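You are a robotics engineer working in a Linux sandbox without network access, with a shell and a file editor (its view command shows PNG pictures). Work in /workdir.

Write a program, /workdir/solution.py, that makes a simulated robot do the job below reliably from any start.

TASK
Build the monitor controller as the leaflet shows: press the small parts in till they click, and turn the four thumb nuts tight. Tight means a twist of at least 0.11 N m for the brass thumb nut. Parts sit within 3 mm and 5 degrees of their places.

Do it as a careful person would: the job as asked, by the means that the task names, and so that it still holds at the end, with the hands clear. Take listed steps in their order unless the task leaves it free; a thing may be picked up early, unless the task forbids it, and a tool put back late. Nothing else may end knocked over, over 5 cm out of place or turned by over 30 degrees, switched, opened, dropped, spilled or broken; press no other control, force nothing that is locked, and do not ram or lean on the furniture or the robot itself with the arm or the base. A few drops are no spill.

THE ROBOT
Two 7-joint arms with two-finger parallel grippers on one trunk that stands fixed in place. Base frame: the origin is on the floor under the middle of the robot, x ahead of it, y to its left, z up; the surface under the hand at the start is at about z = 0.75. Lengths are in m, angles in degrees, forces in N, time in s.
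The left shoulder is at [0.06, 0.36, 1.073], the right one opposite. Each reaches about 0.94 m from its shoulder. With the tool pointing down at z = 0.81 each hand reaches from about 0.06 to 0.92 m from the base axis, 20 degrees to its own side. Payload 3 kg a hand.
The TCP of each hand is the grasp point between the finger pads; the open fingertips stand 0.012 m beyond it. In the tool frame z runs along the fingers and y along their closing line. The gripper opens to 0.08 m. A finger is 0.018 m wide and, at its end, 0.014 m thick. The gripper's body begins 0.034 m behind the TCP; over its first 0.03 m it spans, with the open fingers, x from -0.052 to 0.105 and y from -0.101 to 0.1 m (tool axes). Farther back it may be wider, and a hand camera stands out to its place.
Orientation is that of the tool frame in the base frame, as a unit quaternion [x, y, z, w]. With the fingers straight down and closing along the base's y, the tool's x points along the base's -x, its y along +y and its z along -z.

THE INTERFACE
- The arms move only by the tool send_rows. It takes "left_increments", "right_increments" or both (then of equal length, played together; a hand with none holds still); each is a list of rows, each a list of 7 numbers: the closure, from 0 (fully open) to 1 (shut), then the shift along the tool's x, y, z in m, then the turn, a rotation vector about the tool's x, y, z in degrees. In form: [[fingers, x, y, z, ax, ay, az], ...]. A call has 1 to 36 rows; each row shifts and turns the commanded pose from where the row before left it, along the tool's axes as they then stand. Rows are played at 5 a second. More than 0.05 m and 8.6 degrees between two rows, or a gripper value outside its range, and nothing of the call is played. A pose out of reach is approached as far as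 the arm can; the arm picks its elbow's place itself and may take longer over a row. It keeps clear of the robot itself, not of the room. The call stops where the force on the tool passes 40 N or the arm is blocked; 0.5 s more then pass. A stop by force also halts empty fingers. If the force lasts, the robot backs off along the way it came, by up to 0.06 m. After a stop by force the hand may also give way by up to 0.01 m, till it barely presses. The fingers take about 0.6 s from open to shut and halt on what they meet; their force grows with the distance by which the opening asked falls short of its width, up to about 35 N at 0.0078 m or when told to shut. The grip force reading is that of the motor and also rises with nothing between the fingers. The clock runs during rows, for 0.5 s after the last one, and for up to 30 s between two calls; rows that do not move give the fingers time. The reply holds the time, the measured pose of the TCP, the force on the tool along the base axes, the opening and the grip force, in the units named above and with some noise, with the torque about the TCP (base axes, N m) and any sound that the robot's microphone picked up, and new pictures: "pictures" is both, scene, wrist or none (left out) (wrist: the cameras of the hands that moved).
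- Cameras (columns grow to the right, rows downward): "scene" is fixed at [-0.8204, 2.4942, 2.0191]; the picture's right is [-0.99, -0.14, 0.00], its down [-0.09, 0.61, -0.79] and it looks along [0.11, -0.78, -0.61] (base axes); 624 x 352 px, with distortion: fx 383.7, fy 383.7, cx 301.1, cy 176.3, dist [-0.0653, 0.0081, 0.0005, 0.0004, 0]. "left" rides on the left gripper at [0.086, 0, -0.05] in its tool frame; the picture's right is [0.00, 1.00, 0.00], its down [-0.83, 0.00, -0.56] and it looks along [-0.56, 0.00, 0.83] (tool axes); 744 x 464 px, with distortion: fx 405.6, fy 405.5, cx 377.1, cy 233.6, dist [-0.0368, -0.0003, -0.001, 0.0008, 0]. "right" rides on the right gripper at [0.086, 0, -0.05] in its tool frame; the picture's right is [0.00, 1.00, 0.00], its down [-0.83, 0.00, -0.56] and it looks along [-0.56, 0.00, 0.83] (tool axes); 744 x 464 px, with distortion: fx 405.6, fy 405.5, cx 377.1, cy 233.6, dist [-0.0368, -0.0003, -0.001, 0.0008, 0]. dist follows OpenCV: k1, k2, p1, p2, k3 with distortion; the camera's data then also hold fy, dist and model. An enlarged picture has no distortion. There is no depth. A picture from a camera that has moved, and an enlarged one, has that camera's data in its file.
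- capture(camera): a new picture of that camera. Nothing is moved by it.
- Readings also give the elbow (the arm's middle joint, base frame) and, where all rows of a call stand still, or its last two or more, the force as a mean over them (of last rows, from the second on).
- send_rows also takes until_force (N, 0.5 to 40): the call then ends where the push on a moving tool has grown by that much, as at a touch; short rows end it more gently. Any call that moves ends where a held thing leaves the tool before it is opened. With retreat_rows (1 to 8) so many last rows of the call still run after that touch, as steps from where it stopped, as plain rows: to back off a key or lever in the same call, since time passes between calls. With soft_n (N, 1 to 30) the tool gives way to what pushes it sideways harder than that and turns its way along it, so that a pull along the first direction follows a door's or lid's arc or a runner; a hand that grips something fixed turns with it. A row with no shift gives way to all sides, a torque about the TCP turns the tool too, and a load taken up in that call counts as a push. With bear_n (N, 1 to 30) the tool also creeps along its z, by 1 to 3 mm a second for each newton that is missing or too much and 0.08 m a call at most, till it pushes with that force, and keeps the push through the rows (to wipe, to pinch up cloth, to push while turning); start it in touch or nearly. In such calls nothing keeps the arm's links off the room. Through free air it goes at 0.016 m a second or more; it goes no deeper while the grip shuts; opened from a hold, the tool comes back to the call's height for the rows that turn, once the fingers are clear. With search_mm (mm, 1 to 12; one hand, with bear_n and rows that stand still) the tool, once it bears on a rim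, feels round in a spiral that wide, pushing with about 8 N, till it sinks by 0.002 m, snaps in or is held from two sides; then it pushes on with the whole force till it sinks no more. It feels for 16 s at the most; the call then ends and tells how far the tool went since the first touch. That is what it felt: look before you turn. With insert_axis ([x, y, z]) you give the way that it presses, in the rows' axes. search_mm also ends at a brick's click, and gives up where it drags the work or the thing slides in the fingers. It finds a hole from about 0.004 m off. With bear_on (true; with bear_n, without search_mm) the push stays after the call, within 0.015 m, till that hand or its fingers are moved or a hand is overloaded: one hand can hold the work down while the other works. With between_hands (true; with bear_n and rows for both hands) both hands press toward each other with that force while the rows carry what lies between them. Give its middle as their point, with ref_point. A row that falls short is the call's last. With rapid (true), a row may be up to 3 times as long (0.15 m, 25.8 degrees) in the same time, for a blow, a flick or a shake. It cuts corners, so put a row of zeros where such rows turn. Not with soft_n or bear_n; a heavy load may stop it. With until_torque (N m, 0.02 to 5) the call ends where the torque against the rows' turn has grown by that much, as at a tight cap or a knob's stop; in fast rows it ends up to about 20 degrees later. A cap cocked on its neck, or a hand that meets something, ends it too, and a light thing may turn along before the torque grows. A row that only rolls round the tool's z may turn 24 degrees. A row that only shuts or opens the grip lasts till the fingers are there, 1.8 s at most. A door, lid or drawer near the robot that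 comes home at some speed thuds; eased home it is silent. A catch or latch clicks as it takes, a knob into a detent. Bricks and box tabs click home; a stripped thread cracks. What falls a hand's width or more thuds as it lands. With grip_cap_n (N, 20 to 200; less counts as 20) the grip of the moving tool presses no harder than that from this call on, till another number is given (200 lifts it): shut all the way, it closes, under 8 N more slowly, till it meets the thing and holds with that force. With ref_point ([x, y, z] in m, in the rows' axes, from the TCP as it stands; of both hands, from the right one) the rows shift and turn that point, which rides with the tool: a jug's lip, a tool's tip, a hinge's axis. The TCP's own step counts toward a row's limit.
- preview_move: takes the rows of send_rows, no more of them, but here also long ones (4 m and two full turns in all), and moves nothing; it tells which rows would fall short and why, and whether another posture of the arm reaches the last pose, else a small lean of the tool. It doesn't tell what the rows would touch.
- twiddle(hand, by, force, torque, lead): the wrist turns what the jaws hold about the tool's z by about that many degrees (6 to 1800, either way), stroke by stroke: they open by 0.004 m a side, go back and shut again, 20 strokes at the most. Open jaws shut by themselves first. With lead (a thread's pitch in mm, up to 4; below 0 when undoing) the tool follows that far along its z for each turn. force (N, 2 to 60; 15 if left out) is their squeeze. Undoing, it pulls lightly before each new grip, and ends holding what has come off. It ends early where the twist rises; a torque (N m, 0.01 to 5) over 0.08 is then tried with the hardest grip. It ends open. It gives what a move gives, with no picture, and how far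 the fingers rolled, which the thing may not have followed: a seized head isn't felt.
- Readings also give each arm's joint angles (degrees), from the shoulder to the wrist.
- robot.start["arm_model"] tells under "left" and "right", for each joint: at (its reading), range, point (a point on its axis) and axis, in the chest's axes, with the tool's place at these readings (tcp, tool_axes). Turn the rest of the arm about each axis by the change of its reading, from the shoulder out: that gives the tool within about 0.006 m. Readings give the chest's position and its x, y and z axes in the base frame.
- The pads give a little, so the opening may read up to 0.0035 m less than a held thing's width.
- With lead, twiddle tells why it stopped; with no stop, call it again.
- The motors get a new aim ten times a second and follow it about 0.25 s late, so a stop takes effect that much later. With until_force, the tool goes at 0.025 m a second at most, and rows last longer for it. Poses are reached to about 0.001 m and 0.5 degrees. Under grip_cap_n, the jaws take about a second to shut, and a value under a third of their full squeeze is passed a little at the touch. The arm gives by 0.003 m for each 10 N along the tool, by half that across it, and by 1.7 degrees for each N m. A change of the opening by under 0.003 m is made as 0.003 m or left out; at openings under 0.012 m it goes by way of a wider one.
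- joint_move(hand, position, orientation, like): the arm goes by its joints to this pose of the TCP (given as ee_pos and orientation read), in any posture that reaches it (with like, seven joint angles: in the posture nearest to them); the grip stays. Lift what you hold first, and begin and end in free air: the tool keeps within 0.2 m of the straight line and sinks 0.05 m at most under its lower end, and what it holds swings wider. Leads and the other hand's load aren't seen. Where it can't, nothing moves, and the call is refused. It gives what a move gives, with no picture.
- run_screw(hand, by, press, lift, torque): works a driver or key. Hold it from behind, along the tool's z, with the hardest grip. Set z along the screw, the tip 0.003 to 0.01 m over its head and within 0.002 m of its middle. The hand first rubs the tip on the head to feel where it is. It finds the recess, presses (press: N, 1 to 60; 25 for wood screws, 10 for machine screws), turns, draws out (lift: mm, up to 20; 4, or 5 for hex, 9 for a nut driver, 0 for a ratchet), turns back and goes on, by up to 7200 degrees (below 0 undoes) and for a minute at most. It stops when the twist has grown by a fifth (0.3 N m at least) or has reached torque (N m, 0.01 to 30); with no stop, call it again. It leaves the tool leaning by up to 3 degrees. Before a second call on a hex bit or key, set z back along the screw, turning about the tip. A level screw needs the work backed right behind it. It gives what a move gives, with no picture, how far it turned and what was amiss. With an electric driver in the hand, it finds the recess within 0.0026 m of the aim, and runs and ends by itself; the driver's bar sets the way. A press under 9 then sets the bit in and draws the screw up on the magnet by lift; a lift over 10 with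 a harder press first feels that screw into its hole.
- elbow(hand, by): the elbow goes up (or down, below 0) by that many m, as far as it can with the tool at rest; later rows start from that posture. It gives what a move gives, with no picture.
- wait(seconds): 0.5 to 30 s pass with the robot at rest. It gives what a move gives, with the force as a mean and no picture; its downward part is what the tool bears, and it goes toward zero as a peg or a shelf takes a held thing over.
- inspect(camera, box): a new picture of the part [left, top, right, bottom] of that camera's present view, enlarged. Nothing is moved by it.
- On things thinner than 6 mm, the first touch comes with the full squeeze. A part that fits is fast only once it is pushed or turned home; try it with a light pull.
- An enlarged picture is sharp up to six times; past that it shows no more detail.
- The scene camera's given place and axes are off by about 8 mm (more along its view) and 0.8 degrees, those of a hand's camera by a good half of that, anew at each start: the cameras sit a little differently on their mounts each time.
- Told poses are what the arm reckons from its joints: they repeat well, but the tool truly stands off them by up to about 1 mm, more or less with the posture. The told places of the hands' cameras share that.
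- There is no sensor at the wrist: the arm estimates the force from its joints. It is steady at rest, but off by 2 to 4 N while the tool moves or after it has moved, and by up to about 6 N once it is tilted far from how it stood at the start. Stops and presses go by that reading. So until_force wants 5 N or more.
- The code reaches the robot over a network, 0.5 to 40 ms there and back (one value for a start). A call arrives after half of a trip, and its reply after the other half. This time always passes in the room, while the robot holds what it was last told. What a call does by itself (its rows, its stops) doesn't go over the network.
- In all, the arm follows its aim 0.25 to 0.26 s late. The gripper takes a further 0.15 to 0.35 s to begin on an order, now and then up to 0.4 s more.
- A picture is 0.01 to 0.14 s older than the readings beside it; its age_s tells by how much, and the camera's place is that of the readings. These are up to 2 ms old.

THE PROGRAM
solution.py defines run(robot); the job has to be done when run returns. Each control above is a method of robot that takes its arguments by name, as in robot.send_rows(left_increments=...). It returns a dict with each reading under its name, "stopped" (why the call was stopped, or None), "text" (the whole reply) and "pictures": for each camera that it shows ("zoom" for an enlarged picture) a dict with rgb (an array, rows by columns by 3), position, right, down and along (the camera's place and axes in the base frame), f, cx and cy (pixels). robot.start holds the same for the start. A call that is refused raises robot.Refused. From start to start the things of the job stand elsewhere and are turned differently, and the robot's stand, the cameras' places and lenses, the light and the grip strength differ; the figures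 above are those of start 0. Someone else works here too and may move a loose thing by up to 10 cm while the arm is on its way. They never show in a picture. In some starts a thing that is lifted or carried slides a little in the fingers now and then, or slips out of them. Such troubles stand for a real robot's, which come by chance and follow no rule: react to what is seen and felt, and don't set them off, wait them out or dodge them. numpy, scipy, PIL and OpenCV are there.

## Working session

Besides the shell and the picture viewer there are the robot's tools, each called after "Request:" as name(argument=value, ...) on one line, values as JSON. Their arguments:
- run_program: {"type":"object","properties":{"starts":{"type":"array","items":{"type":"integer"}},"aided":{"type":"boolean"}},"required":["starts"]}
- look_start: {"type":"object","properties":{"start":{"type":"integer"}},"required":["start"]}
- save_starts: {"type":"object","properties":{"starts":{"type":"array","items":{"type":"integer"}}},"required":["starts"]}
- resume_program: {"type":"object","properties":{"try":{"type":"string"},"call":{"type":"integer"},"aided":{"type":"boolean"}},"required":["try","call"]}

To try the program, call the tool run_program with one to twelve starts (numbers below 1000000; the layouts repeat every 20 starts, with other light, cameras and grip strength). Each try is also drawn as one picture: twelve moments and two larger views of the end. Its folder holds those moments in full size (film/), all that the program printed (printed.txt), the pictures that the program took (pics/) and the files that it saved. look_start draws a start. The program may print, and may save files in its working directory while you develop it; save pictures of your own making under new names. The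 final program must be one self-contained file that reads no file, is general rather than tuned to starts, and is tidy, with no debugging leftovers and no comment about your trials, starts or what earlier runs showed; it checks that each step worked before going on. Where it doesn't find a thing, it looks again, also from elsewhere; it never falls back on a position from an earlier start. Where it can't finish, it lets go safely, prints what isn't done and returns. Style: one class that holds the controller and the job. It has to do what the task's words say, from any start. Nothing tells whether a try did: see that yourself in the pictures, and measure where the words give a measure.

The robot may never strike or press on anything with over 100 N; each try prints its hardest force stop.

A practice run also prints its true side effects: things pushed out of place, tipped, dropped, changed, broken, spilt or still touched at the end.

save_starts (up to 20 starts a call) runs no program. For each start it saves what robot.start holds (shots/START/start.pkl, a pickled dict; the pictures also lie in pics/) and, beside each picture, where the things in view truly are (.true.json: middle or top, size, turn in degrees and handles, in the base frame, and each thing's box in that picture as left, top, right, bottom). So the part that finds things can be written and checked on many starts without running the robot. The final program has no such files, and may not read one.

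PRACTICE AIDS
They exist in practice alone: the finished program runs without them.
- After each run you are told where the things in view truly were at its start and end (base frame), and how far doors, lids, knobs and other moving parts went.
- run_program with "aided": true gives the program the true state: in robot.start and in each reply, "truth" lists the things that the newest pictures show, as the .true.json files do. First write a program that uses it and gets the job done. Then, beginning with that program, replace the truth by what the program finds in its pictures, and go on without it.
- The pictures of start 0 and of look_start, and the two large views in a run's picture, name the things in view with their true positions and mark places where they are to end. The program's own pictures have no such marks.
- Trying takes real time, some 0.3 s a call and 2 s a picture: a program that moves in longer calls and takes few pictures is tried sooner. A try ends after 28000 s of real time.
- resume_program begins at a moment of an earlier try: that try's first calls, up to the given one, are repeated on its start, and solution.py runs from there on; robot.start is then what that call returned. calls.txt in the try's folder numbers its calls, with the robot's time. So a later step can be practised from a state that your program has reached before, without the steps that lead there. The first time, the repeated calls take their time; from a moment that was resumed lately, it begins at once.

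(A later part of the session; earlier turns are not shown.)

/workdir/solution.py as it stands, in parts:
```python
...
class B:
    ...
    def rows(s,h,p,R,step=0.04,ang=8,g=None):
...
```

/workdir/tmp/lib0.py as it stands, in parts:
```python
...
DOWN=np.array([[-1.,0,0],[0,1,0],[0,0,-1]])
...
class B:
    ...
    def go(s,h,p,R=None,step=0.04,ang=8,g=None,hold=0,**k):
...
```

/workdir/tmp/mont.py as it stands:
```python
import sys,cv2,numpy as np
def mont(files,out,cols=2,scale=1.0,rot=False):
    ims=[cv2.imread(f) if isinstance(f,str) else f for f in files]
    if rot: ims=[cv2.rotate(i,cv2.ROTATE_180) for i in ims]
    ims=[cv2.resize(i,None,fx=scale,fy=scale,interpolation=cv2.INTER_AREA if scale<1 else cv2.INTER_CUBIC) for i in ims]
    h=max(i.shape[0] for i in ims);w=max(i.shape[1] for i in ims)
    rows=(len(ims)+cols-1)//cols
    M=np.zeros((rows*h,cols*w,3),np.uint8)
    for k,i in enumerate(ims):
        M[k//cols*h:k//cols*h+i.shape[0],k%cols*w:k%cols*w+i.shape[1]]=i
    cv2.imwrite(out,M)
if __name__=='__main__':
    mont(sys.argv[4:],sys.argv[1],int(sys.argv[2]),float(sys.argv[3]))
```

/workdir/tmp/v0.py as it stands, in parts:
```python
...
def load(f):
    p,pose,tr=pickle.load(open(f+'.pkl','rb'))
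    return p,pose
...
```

View /workdir/tmp/m.png

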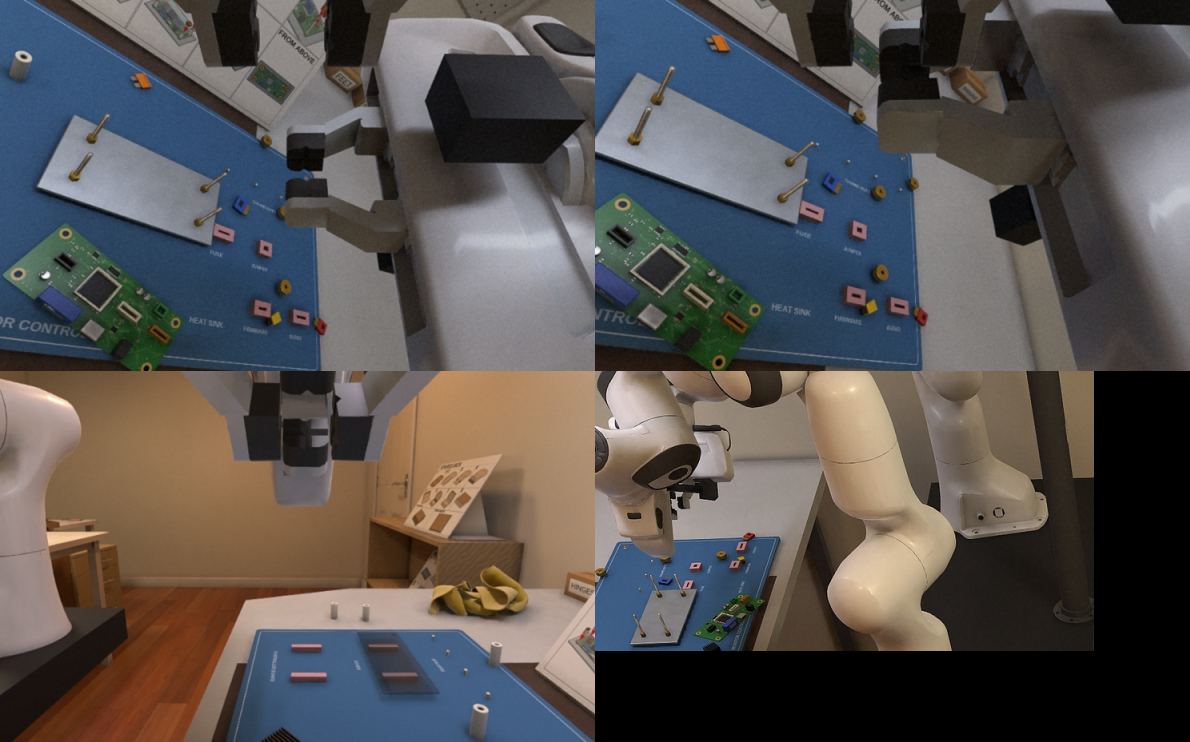

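```bash
cd /workdir; cat tmp/lib0.py > solution.py; cat >> solution.py <<'E'
def run(robot):
    b=B(robot)
    b.go('right',[0.6,-0.33,0.80],DOWN,g=0.7)
    def show(t,r): print(t,r['t'],r['right_ee_pos'],r['right_orientation'],r['right_contact_force'],r.get('right_mean force'),r['right_width'],r['right_grip_force'],r['stopped'])
    for i in range(4): show('wait',robot.wait(seconds=0.5))
    for d in (0.0003,0.0003,0.0003,-0.0003,-0.0003,0.001,-0.001):
        show(f'step {d}',robot.send_rows(right_increments=[[0.7,d,d,0,0,0,0],[0.7,0,0,0,0,0,0]]))
    for d in (0.2,0.2,-0.2,-0.2):
        show(f'rot {d}',robot.send_rows(right_increments=[[0.7,0,0,0,d,0,d],[0.7,0,0,0,0,0,0]]))
    r=robot.send_rows(right_increments=[[0.7,0,0,0.005,0,0,0]]*5+[[0.7,0,0,0.001,0,0,0]]*20,until_force=5); show('touch',r); print(r['text'])
    show('wait',robot.wait(seconds=0.5))
    for i in range(6): show('dn',robot.send_rows(right_increments=[[0.7,0,0,0.0005,0,0,0]]+[[0.7,0,0,0,0,0,0]]*2))
    for i in range(10): show('up',robot.send_rows(right_increments=[[0.7,0,0,-0.0005,0,0,0]]+[[0.7,0,0,0,0,0,0]]*2))
    r=robot.send_rows(right_increments=[[0.7,0,0,0,0,0,0]]*10,bear_n=15); show('bear',r); print(r['text'])
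    show('wait',robot.wait(seconds=0.5))
    robot.send_rows(right_increments=[[0.7,0,0,-0.02,0,0,0]]*3)
    for g in (1,0.9,0.87,0.8,0.5): show(f'grip {g}',robot.send_rows(right_increments=[[g,0,0,0,0,0,0]]))
    r=robot.joint_move(hand='right',position=[0.5,-0.3,1.0],orientation=[0,1,0,0],like=[5,0,0,120,0,60,5]); print(r['text'])
    print(robot.preview_move(right_increments=[[0,-0.45,0,0.2,0,0,0]]))
E
```

```text
(no output)
```

Request:
run_program(starts=[7])

```text
start 7: the program ran to its end; ended at 52 s after 44 calls; force stops 1, the hardest at 40 N; side effects: none; picture: runs/008_start7/film.png
truly, at the start (base frame, m): steel controller base middle [0.599, -0.001, 0.784], turned -90.0 degrees; green controller board middle [0.481, 0.002, 0.764], turned -115.0 degrees; white spacer middle [0.619, 0.417, 0.764], turned -129.0 degrees; white spacer middle [0.566, 0.426, 0.764], turned -112.0 degrees; white spacer middle [0.746, 0.258, 0.771], turned 70.0 degrees; white spacer middle [0.658, 0.138, 0.771], turned 43.0 degrees; clear cover middle [0.616, 0.26, 0.767], turned -90.0 degrees; black heat sink middle [0.486, 0.115, 0.766], turned 43.0 degrees; blue audio module middle [0.626, -0.124, 0.76], turned 161.0 degrees; orange fuse middle [0.731, 0.041, 0.76], turned 43.0 degrees; brass thumb nut middle [0.755, -0.154, 0.763], turned 131.0 degrees; brass thumb nut middle [0.535, -0.199, 0.763], turned 12.0 degrees; brass thumb nut middle [0.643, -0.195, 0.763], turned -15.0 degrees; brass thumb nut middle [0.69, -0.266, 0.763], turned -117.0 degrees; blue kit board middle [0.598, 0.045, 0.758], turned -90.0 degrees
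truly, at the end (base frame, m): steel controller base middle [0.599, -0.001, 0.784], turned -90.0 degrees; green controller board middle [0.481, 0.002, 0.764], turned -115.0 degrees; white spacer middle [0.619, 0.417, 0.764], turned -129.0 degrees; white spacer middle [0.566, 0.426, 0.764], turned -112.0 degrees; white spacer middle [0.746, 0.258, 0.771], turned 70.0 degrees; white spacer middle [0.658, 0.138, 0.771], turned 43.0 degrees; clear cover middle [0.616, 0.26, 0.767], turned -90.0 degrees; black heat sink middle [0.486, 0.115, 0.766], turned 43.0 degrees; red firmware module middle [0.499, -0.271, 0.76], turned -26.0 degrees; blue audio module middle [0.626, -0.124, 0.76], turned 161.0 degrees; orange fuse middle [0.731, 0.041, 0.76], turned 43.0 degrees; yellow voltage jumper middle [0.494, -0.185, 0.761], turned 29.0 degrees; brass thumb nut middle [0.755, -0.154, 0.763], turned 131.0 degrees; brass thumb nut middle [0.535, -0.199, 0.763], turned 12.0 degrees; brass thumb nut middle [0.643, -0.195, 0.763], turned -15.0 degrees; brass thumb nut middle [0.69, -0.266, 0.763], turned -117.0 degrees
99, -0.3297, 0.7616]
right_orientation: [-0.001, 1.0, 0.001, -0.002]
right_contact_force: [-1.1, -0.4, 3.2]
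right_mean force: [-2.51, 0.25, 5.19]
right_wrist_torque: [0.1, 0.11, 0.02]
right_width: 0.0242
right_grip_force: 0.1
right_joint angles: [1.4, 32.1, 1.5, 126.8, -2.0, 21.3, 4.5]
right_elbow: [0.2968, -0.352, 1.297]
right joints allow a turn about the tool's z of: [160.0, -250.0]
chest position: [-0.0, -0.0, 1.073]
chest axes: [[1.0, 0.0, 0.0], [0.0, 1.0, 0.0], [0.0, 0.0, 1.0]]
stops so far: 1, the hardest at 40 N
stopped in row 2 (right hand): the force on the tool passed its limit at 40 N (the readings are from after the stop); the commanded pose is now the measured one
wait 42.4 [0.6, -0.3297, 0.7617] [-0.001, 1.0, 0.0, -0.001] [-0.8, -0.3, 2.5] [-0.59, -0.36, 2.49] 0.0242 0.1 None
grip 1 44.7 [0.6004, -0.3302, 0.8215] [-0.001, 1.0, 0.0, -0.001] [-2.4, -0.8, 0.3] [-2.1, -0.77, 0.02] 0.0 30.1 None
grip 0.9 46.4 [0.6004, -0.3302, 0.8215] [-0.001, 1.0, 0.0, -0.002] [-2.3, -0.8, 0.3] [-2.29, -0.8, 0.39] 0.0081 0.1 None
grip 0.87 47.8 [0.6004, -0.3302, 0.8215] [-0.001, 1.0, 0.0, -0.002] [-2.3, -0.9, 0.3] [-2.27, -0.8, 0.4] 0.0099 0.0 None
grip 0.8 48.7 [0.6004, -0.3302, 0.8215] [-0.001, 1.0, 0.0, -0.002] [-2.2, -1.0, 0.4] [-2.26, -0.79, 0.38] 0.0161 0.1 None
grip 0.5 49.8 [0.6003, -0.3302, 0.8215] [-0.001, 1.0, 0.0, -0.002] [-2.2, -0.9, 0.3] [-2.24, -0.77, 0.37] 0.04 0.0 None
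t: 51.6
left_ee_pos: [0.5429, 0.2526, 1.0534]
left_orientation: [0.0, 1.0, 0.0, 0.0]
left_contact_force: [0.2, -0.1, -0.4]
left_wrist_torque: [0.02, 0.02, -0.04]
left_width: 0.0801
left_grip_force: 0.0
left_joint angles: [6.1, -7.9, 6.2, 130.4, 1.0, 57.5, 11.7]
left_elbow: [0.0969, 0.3472, 1.397]
right_ee_pos: [0.5004, -0.2999, 0.9998]
right_orientation: [-0.001, 1.0, 0.0, -0.001]
right_contact_force: [-1.1, -0.4, 1.6]
right_wrist_torque: [0.17, -0.04, -0.04]
right_width: 0.04
right_grip_force: 0.1
right_joint angles: [3.5, -12.2, 4.3, 143.6, 1.2, 48.6, 6.8]
right_elbow: [0.073, -0.3529, 1.399]
chest position: [-0.0001, -0.0, 1.073]
chest axes: [[1.0, -0.0001, 0.0], [0.0001, 1.0, 0.0], [0.0, 0.0, 1.0]]
stops so far: 1, the hardest at 40 N
{'stopped': None, 'text': 'right hand would fall short: row 1 (row 1: the arm is stretched; short by 0.094 m and 0.0 degrees; no clear posture reaches the last pose from here)', 'right hand would fall short': 'row 1 (row 1: the arm is stretched; short by 0.094 m and 0.0 degrees; no clear posture reaches the last pose from here)', 'pictures': {}}
```

```bash
cd /workdir; grep -E '^(wait|step|rot|touch|dn|up|bear|stopped|right_mean|the)' runs/008_start7/printed.txt | cut -c1-220
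```

```text
wait 2.8 [0.5999, -0.3301, 0.8001] [-0.001, 1.0, 0.0, -0.001] [-0.2, -0.8, 0.6] [-0.17, -0.87, 0.74] 0.0242 0.1 None
wait 3.8 [0.5999, -0.33, 0.8001] [-0.001, 1.0, 0.0, -0.001] [-0.2, -0.8, 0.7] [-0.16, -0.8, 0.69] 0.0242 0.1 None
wait 4.9 [0.5999, -0.33, 0.8001] [-0.001, 1.0, 0.0, -0.001] [-0.1, -0.8, 0.7] [-0.14, -0.8, 0.71] 0.0242 0.0 None
wait 5.9 [0.5999, -0.33, 0.8001] [-0.001, 1.0, 0.0, -0.001] [-0.2, -0.7, 0.7] [-0.18, -0.83, 0.72] 0.0242 0.0 None
step 0.0003 6.8 [0.5999, -0.33, 0.8001] [-0.001, 1.0, 0.0, -0.001] [-0.2, -0.9, 0.8] None 0.0242 0.1 None
step 0.0003 7.8 [0.5999, -0.33, 0.8001] [-0.001, 1.0, 0.0, -0.001] [-0.1, -0.7, 0.6] None 0.0242 0.0 None
step 0.0003 8.7 [0.5994, -0.3291, 0.8002] [-0.001, 1.0, 0.0, -0.001] [-0.6, 0.0, 1.5] None 0.0242 0.0 None
step -0.0003 9.7 [0.5994, -0.3292, 0.8002] [-0.001, 1.0, 0.0, -0.001] [-0.9, 0.0, 1.5] None 0.0242 0.1 None
step -0.0003 10.6 [0.6002, -0.33, 0.8002] [-0.001, 1.0, 0.0, -0.001] [-0.8, -0.4, 0.2] None 0.0242 0.1 None
step 0.001 11.5 [0.5993, -0.3289, 0.8002] [-0.001, 1.0, 0.0, -0.001] [0.5, -1.2, -0.1] None 0.0242 0.1 None
step -0.001 12.5 [0.6001, -0.3302, 0.8] [-0.001, 1.0, 0.0, -0.001] [-1.2, 0.2, -0.1] None 0.0242 0.0 None
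rot 0.2 13.4 [0.6002, -0.3302, 0.8] [-0.001, 1.0, 0.0, -0.001] [-1.6, 0.2, -0.1] None 0.0242 0.0 None
rot 0.2 14.4 [0.6002, -0.3301, 0.8001] [0.003, 1.0, -0.004, -0.002] [-1.4, 2.1, 1.9] None 0.0242 0.0 None
rot -0.2 15.3 [0.6002, -0.3301, 0.8001] [0.003, 1.0, -0.004, -0.002] [-1.3, 2.2, 1.8] None 0.0242 0.1 None
rot -0.2 16.2 [0.6002, -0.3302, 0.8001] [-0.001, 1.0, 0.0, -0.001] [-1.9, -0.3, 0.0] None 0.0242 0.0 None
touch 21.2 [0.6003, -0.3298, 0.7617] [-0.001, 1.0, 0.001, -0.001] [1.4, 0.7, -0.4] None 0.0242 0.2 stopped in row 22 (right hand): the force on the tool changed by as much as was asked; the commanded pose now lies on the
stopped in row 22 (right hand): the force on the tool changed by as much as was asked; the commanded pose now lies on the row's line, as far along as the tool got
wait 22.2 [0.6003, -0.3298, 0.7616] [-0.001, 1.0, 0.001, -0.001] [1.3, 0.9, -0.3] [1.38, 0.77, -0.19] 0.0242 0.2 None
dn 23.4 [0.6003, -0.3298, 0.7616] [-0.001, 1.0, 0.001, -0.001] [0.2, 0.8, 2.5] [1.13, 0.74, 0.24] 0.0242 0.1 None
dn 24.5 [0.6003, -0.3298, 0.7616] [-0.001, 1.0, 0.001, -0.001] [0.7, 0.6, 2.2] [0.66, 0.62, 2.27] 0.0242 0.0 None
dn 25.6 [0.6003, -0.3298, 0.7616] [-0.001, 1.0, 0.001, -0.002] [-0.4, 0.3, 4.8] [0.09, 0.56, 3.77] 0.0242 0.0 None
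dn 26.8 [0.6003, -0.3298, 0.7616] [-0.001, 1.0, 0.001, -0.002] [-0.4, 0.4, 4.8] [-0.31, 0.59, 4.65] 0.0242 0.0 None
dn 27.9 [0.6003, -0.3298, 0.7616] [-0.001, 1.0, 0.001, -0.002] [-0.2, 0.7, 4.6] [-0.31, 0.6, 4.68] 0.0242 0.0 None
dn 29.1 [0.6003, -0.3298, 0.7616] [-0.001, 1.0, 0.001, -0.002] [-1.2, 0.7, 7.1] [-1.24, 0.51, 7.02] 0.0242 0.0 None
up 30.2 [0.6003, -0.3298, 0.7616] [-0.001, 1.0, 0.001, -0.002] [-1.2, 0.7, 6.9] [-1.22, 0.54, 7.06] 0.0242 0.0 None
up 31.4 [0.6003, -0.3298, 0.7616] [-0.001, 1.0, 0.001, -0.002] [-0.4, 0.5, 4.8] [-0.26, 0.62, 4.71] 0.0242 0.2 None
up 32.5 [0.6003, -0.3298, 0.7616] [-0.001, 1.0, 0.001, -0.002] [-0.2, 0.6, 4.5] [-0.26, 0.62, 4.74] 0.0242 0.1 None
up 33.6 [0.6003, -0.3298, 0.7616] [-0.001, 1.0, 0.001, -0.001] [0.8, 0.5, 2.4] [0.7, 0.66, 2.54] 0.0242 0.1 None
up 34.8 [0.6003, -0.3298, 0.7616] [-0.001, 1.0, 0.001, -0.001] [0.6, 0.6, 2.6] [0.67, 0.69, 2.55] 0.0242 0.2 None
up 35.9 [0.6003, -0.3298, 0.7616] [-0.001, 1.0, 0.001, -0.001] [1.3, 0.7, -0.2] [1.43, 0.71, 0.08] 0.0242 0.1 None
up 37.1 [0.6003, -0.3297, 0.7616] [-0.001, 1.0, 0.001, -0.001] [1.4, 0.8, -0.1] [1.34, 0.8, -0.17] 0.0242 0.1 None
up 38.2 [0.5999, -0.3298, 0.7627] [-0.001, 1.0, 0.0, -0.001] [0.3, 1.2, 0.2] [0.3, 1.22, 0.3] 0.0242 0.0 None
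up 39.4 [0.5999, -0.3298, 0.7626] [-0.001, 1.0, 0.0, -0.001] [0.3, 1.2, 0.3] [0.35, 1.18, 0.17] 0.0242 0.0 None
up 40.5 [0.6, -0.3296, 0.7637] [-0.001, 1.0, 0.0, -0.001] [-1.2, 0.5, -0.2] [-0.96, 0.5, -0.16] 0.0242 0.1 None
bear 41.4 [0.5999, -0.3297, 0.7616] [-0.001, 1.0, 0.001, -0.002] [-1.1, -0.4, 3.2] [-2.51, 0.25, 5.19] 0.0242 0.1 stopped in row 2 (right hand): the force on the tool passed its limit at 40 N (the readings are from after
right_mean force: [-2.51, 0.25, 5.19]
stopped in row 2 (right hand): the force on the tool passed its limit at 40 N (the readings are from after the stop); the commanded pose is now the measured one
wait 42.4 [0.6, -0.3297, 0.7617] [-0.001, 1.0, 0.0, -0.001] [-0.8, -0.3, 2.5] [-0.59, -0.36, 2.49] 0.0242 0.1 None
```

```bash
cd /workdir
mkdir -p src dev; cat > mk.py <<'E'
import sys,glob
s=''.join(open(f).read() for f in sorted(glob.glob('/workdir/src/*.py')))
open('/workdir/core.py','w').write(s)
if len(sys.argv)>1: s+='\n\n'+open('/workdir/dev/hooks.py').read()+'\n\n'+open(sys.argv[1]).read()
open('/workdir/solution.py','w').write(s)
E
cat > src/00_head.py <<'E'
"""Builds the monitor controller with two arms and their hand cameras.

Lengths are in mm, angles in degrees, forces in N. A pose is a 4 x 4 matrix, in the robot's
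base frame unless its name says otherwise.
"""
from itertools import product
from types import SimpleNamespace as Record

import cv2
import numpy as np
from scipy.ndimage import median_filter
from scipy.optimize import least_squares
from scipy.spatial import ConvexHull
from scipy.spatial.transform import Rotation


def shift(x=0.0, y=0.0, z=0.0):
    pose = np.eye(4)
    pose[:3, 3] = x, y, z
    return pose


def turn(x=0.0, y=0.0, z=0.0):
    """The pose of a rotation vector."""
    pose = np.eye(4)
    pose[:3, :3] = cv2.Rodrigues(np.radians([x, y, z], dtype=float))[0]
    return pose


def inverse(pose):
    back = np.eye(4)
    back[:3, :3] = pose[:3, :3].T
    back[:3, 3] = -pose[:3, :3].T @ pose[:3, 3]
    return back


def apply(pose, points):
    return np.asarray(points, float) @ pose[:3, :3].T + pose[:3, 3]


def placed(pose, point):
    """The same orientation at another point."""
    return shift(*(np.asarray(point) - pose[:3, 3])) @ pose


def rotation_vector(pose):
    return Rotation.from_matrix(pose[:3, :3]).as_rotvec(degrees=True)


def norm(vectors):
    return np.linalg.norm(vectors, axis=-1)


def unit(vectors):
    return vectors / (norm(vectors)[..., None] + 1e-12)


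def heading(vector):
    return np.degrees(np.arctan2(vector[1], vector[0]))


def wrap(angle, period=360):
    return (angle + period / 2) % period - period / 2


def between(a, b):
    """The angle between two directions."""
    return np.degrees(np.arccos(np.clip(unit(np.asarray(a, float)) @ unit(np.asarray(b, float)), -1, 1)))


def swing(a, b):
    """The shortest turn that takes direction a to direction b."""
    return turn(*(unit(np.cross(a, b)) * between(a, b)))


UP = np.array([0.0, 0.0, 1.0])
DOWN = turn(y=180)
TABLE = 750.0
MAT = TABLE + 7.0
TIP = 11.7
SIDE = {"left": 1, "right": -1}
OTHER = {"left": "right", "right": "left"}
CAMERA = shift(86, 0, -50) @ turn(y=-34.2) @ turn(z=90)


E
cat > dev/hooks.py <<'E'
import pickle as _pickle
def keep(name, obj):
    _pickle.dump(obj, open(name + '.pkl', 'wb'))
def P(*a):
    print(*[np.round(x, 2).tolist() if isinstance(x, (np.ndarray, float, np.floating)) else x for x in a], flush=True)
def brief(T):
    return np.round(T[:3, 3], 2).tolist(), 'yaw', round(float(heading(T[:3, 0])), 2), 'tilt', round(float(between(T[:3, 2], UP)), 2)
E
cat > dev/collect.py <<'E'
def run(robot):
    st=[robot.start]; cmd={}
    def tool(h):
        T=np.eye(4); T[:3,:3]=Rotation.from_quat(st[0][h+'_orientation']).as_matrix(); T[:3,3]=np.array(st[0][h+'_ee_pos'])*1000; return T
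    def go(h,G):
        A=tool(h); rv=rotation_vector(inverse(A)@G); d=G[:3,3]-A[:3,3]
        n=int(max(norm(d)/40,norm(rv)/8))+1; rows=[]; C=A
        for i in range(1,n+1):
            N=placed(A@turn(*(rv*i/n)),A[:3,3]+d*i/n); S=inverse(C)@N; C=N
            rows.append([0,*(S[:3,3]/1000),*rotation_vector(S)])
        st[0]=robot.send_rows(**{h+'_increments':rows+[[0]*7]*2})
        if st[0]['stopped'] or norm(tool(h)[:3,3]-G[:3,3])>2: P('short',h,G[:3,3],st[0]['stopped'])
    truth={}; views=[]
    def note(r):
        for t in r['truth']: truth[t['name'],tuple(t['centre'])]=t
    def pic(h,tag,target=None,rad=0):
        if target is None: r=robot.capture(camera=h); p=r['pictures'][h]
        else:
            v=apply(inverse(tool(h)@CAMERA),target); K=robot.start['pictures'][h]
            u=v[:2]/v[2]*K['f']+[K['cx'],K['cy']]; hh=max(39,K['f']*rad/v[2]); hw=hh*744/464
            b=np.clip([u[0]-hw,u[1]-hh,u[0]+hw,u[1]+hh],0,[744,464,744,464]).round()
            r=robot.inspect(camera=h,box=b.astype(int).tolist()); p=r['pictures']['zoom']
        note(r); views.append(dict(tag=tag,hand=h,pic=p,tool=tool(h),target=target))
    def eye(h,pos,yaw=0,tilt=0):
        R=turn(z=yaw)@turn(y=tilt)@DOWN; go(h,placed(R,np.array(pos)-(R@CAMERA)[:3,3]))
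    note(robot.start)
    base=[t for t in truth.values() if 'base' in t['name']][0]
    cov=[t for t in truth.values() if 'cover' in t['name']][0]
    kit=np.array([cov['centre'][0]*1000-18,cov['centre'][1]*1000-215,757])
    go('right',shift(400,-430,1080)@DOWN)
    for h in ('left','right'):
        s=SIDE[h]
        for y in ((330,110) if s>0 else (-230,-20)):
            for x,z,t in ((-210,330,12),(-60,300,12)):
                eye(h,kit+[x,y,z],0,t); pic(h,'survey')
        for t in list(truth.values()):
            c=np.array(t['centre'])*1000; n=t['name']
            if any(k in n for k in('leaflet','cloth','kit')): continue
            big=any(k in n for k in('base','board','cover'))
            if (c[1]>0)!=(s>0): continue
            if big:
                for o,yaw in (((-130,70,200),0),((-130,-70,200),0),((-60,0,230),0)):
                    if c[0]+o[0]<640: eye(h,c+o,yaw); pic(h,n,c,85)
            else:
                for o in ((-110,55,150),(-110,-55,150)):
                    eye(h,c+o); pic(h,n,c+np.random.randn(3)*2,26)
        go(h,shift(400,430*s,1080)@DOWN)
    keep('data',dict(views=views,truth=list(truth.values()),kit=kit))
    import os,glob
    for f in glob.glob('*.png'): os.remove(f)
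E
sed -i '/import os,glob/,$d' dev/collect.py
python3 mk.py dev/collect.py; df -h /workdir | tail -1
```

```text
/dev/vda        252G  1.7G   80G   3% /
```

Request:
run_program(starts=[20,21], aided=true)

```text
start 20: the program ran to its end; ended at 85 s after 89 calls; force stops 0; side effects: none; picture: runs/009_start20/film.png
truly, at the start (base frame, m): steel controller base middle [0.551, -0.01, 0.784], turned -90.0 degrees; green controller board middle [0.428, 0.184, 0.77], turned 175.0 degrees; white spacer middle [0.646, -0.075, 0.771], turned 124.0 degrees; clear cover middle [0.57, 0.205, 0.767], turned -90.0 degrees; red firmware module middle [0.64, -0.268, 0.76], turned 104.0 degrees; blue audio module middle [0.491, -0.193, 0.76], turned 151.0 degrees; yellow voltage jumper middle [0.658, -0.171, 0.761], turned 18.0 degrees; brass thumb nut middle [0.471, 0.032, 0.763], turned -164.0 degrees; brass thumb nut middle [0.675, -0.294, 0.763], turned -65.0 degrees; brass thumb nut middle [0.589, -0.294, 0.763], turned 171.0 degrees; blue kit board middle [0.551, -0.01, 0.758], turned -90.0 degrees; yellow cloth middle [0.804, 0.422, 0.772], its own corners [[0.694, 0.391, 0.751], [0.817, 0.386, 0.751], [0.848, 0.503, 0.751], [0.775, 0.368, 0.772]], 18% lying open
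truly, at the end (base frame, m): steel controller base middle [0.551, -0.01, 0.784], turned -90.0 degrees; green controller board middle [0.428, 0.184, 0.77], turned 175.0 degrees; white spacer middle [0.5, 0.259, 0.771], turned -95.0 degrees; white spacer middle [0.493, 0.321, 0.764], turned -177.0 degrees; white spacer middle [0.431, -0.073, 0.771], turned -123.0 degrees; white spacer middle [0.646, -0.075, 0.771], turned 124.0 degrees; clear cover middle [0.57, 0.205, 0.767], turned -90.0 degrees; red firmware module middle [0.64, -0.268, 0.76], turned 104.0 degrees; blue audio module middle [0.491, -0.193, 0.76], turned 151.0 degrees; yellow voltage jumper middle [0.658, -0.171, 0.761], turned 18.0 degrees; brass thumb nut middle [0.471, 0.032, 0.763], turned -164.0 degrees; brass thumb nut middle [0.675, -0.294, 0.763], turned -65.0 degrees; brass thumb nut middle [0.589, -0.294, 0.763], turned 171.0 degrees; brass thumb nut middle [0.42, -0.181, 0.763], turned 18.0 degrees

start 21: the program ran to its end; ended at 89 s after 89 calls; force stops 0; side effects: none; picture: runs/009_start21/film.png
truly, at the start (base frame, m): steel controller base middle [0.673, 0.005, 0.784], turned -160.0 degrees; green controller board middle [0.552, 0.199, 0.77], turned 29.0 degrees; white spacer middle [0.81, 0.375, 0.764], turned 125.0 degrees; white spacer middle [0.767, 0.442, 0.764], turned -54.0 degrees; white spacer middle [0.769, 0.117, 0.771], turned -109.0 degrees; white spacer middle [0.638, 0.117, 0.771], turned 130.0 degrees; clear cover middle [0.666, 0.26, 0.767], turned -90.0 degrees; black heat sink middle [0.492, 0.049, 0.766], turned 172.0 degrees; red firmware module middle [0.636, -0.135, 0.76], turned -121.0 degrees; blue audio module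 middle [0.758, -0.204, 0.76], turned 12.0 degrees; yellow voltage jumper middle [0.769, -0.125, 0.761], turned 12.0 degrees; brass thumb nut middle [0.578, -0.145, 0.763], turned 117.0 degrees; brass thumb nut middle [0.656, -0.243, 0.763], turned 81.0 degrees; blue kit board middle [0.648, 0.045, 0.758], turned -90.0 degrees; leaflet middle [0.947, 0.038, 0.883], turned -89.0 degrees
truly, at the end (base frame, m): steel controller base middle [0.673, 0.005, 0.784], turned -160.0 degrees; green controller board middle [0.552, 0.199, 0.77], turned 29.0 degrees; white spacer middle [0.81, 0.375, 0.764], turned 125.0 degrees; white spacer middle [0.767, 0.442, 0.764], turned -54.0 degrees; white spacer middle [0.769, 0.117, 0.771], turned -109.0 degrees; white spacer middle [0.638, 0.117, 0.771], turned 130.0 degrees; clear cover middle [0.666, 0.26, 0.767], turned -90.0 degrees; red firmware module middle [0.636, -0.135, 0.76], turned -121.0 degrees; blue audio module middle [0.758, -0.204, 0.76], turned 12.0 degrees; orange fuse middle [0.498, -0.129, 0.76], turned -53.0 degrees; yellow voltage jumper middle [0.769, -0.125, 0.761], turned 12.0 degrees; brass thumb nut middle [0.51, -0.185, 0.763], turned 117.0 degrees; brass thumb nut middle [0.578, -0.145, 0.763], turned 117.0 degrees; brass thumb nut middle [0.656, -0.243, 0.763], turned 81.0 degrees
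truly, parts that move: spares box lid flap turns from 90 (shut) to 0 (open) degrees: 0 at the start, 0 to 0 on the way, 0 at the end; spares box lid turns from 90 (shut) to 0 (open) degrees: -0 at the start, -0 to -0 on the way, -0 at the end
short left [400.0, 430.0, 1080.0] None
```

```bash
cd /workdir; cat > tmp/a.py <<'E'
import sys,pickle; sys.path.insert(0,'tmp')
from mont import mont
d=pickle.load(open('runs/009_start21/data.pkl','rb'))
mont([v['pic']['rgb'][::-1,::-1,::-1].copy() for v in d['views'] if v['tag']=='survey'],'tmp/m.png',4,0.55)
print(sorted(t['name'] for t in d['truth']))
d=pickle.load(open('runs/009_start20/data.pkl','rb'))
print(sorted(t['name'] for t in d['truth']))
E
python3 tmp/a.py; du -sh runs/009_start21
```

```text
['black heat sink', 'blue audio module', 'blue kit board', 'brass thumb nut', 'brass thumb nut', 'brass thumb nut', 'brass thumb nut', 'clear cover', 'coils carton', 'diodes carton', 'green controller board', 'hinges carton', 'leaflet', 'orange fuse', 'red firmware module', 'sockets carton', 'spares box lid', 'spares box lid flap', 'steel controller base', 'white spacer', 'white spacer', 'white spacer', 'white spacer', 'yellow cloth', 'yellow voltage jumper']
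['black heat sink', 'blue audio module', 'blue kit board', 'brass thumb nut', 'brass thumb nut', 'brass thumb nut', 'brass thumb nut', 'clear cover', 'coils carton', 'green controller board', 'leaflet', 'orange fuse', 'red firmware module', 'steel controller base', 'white spacer', 'white spacer', 'white spacer', 'white spacer', 'yellow cloth', 'yellow voltage jumper']
67M	runs/009_start21
```

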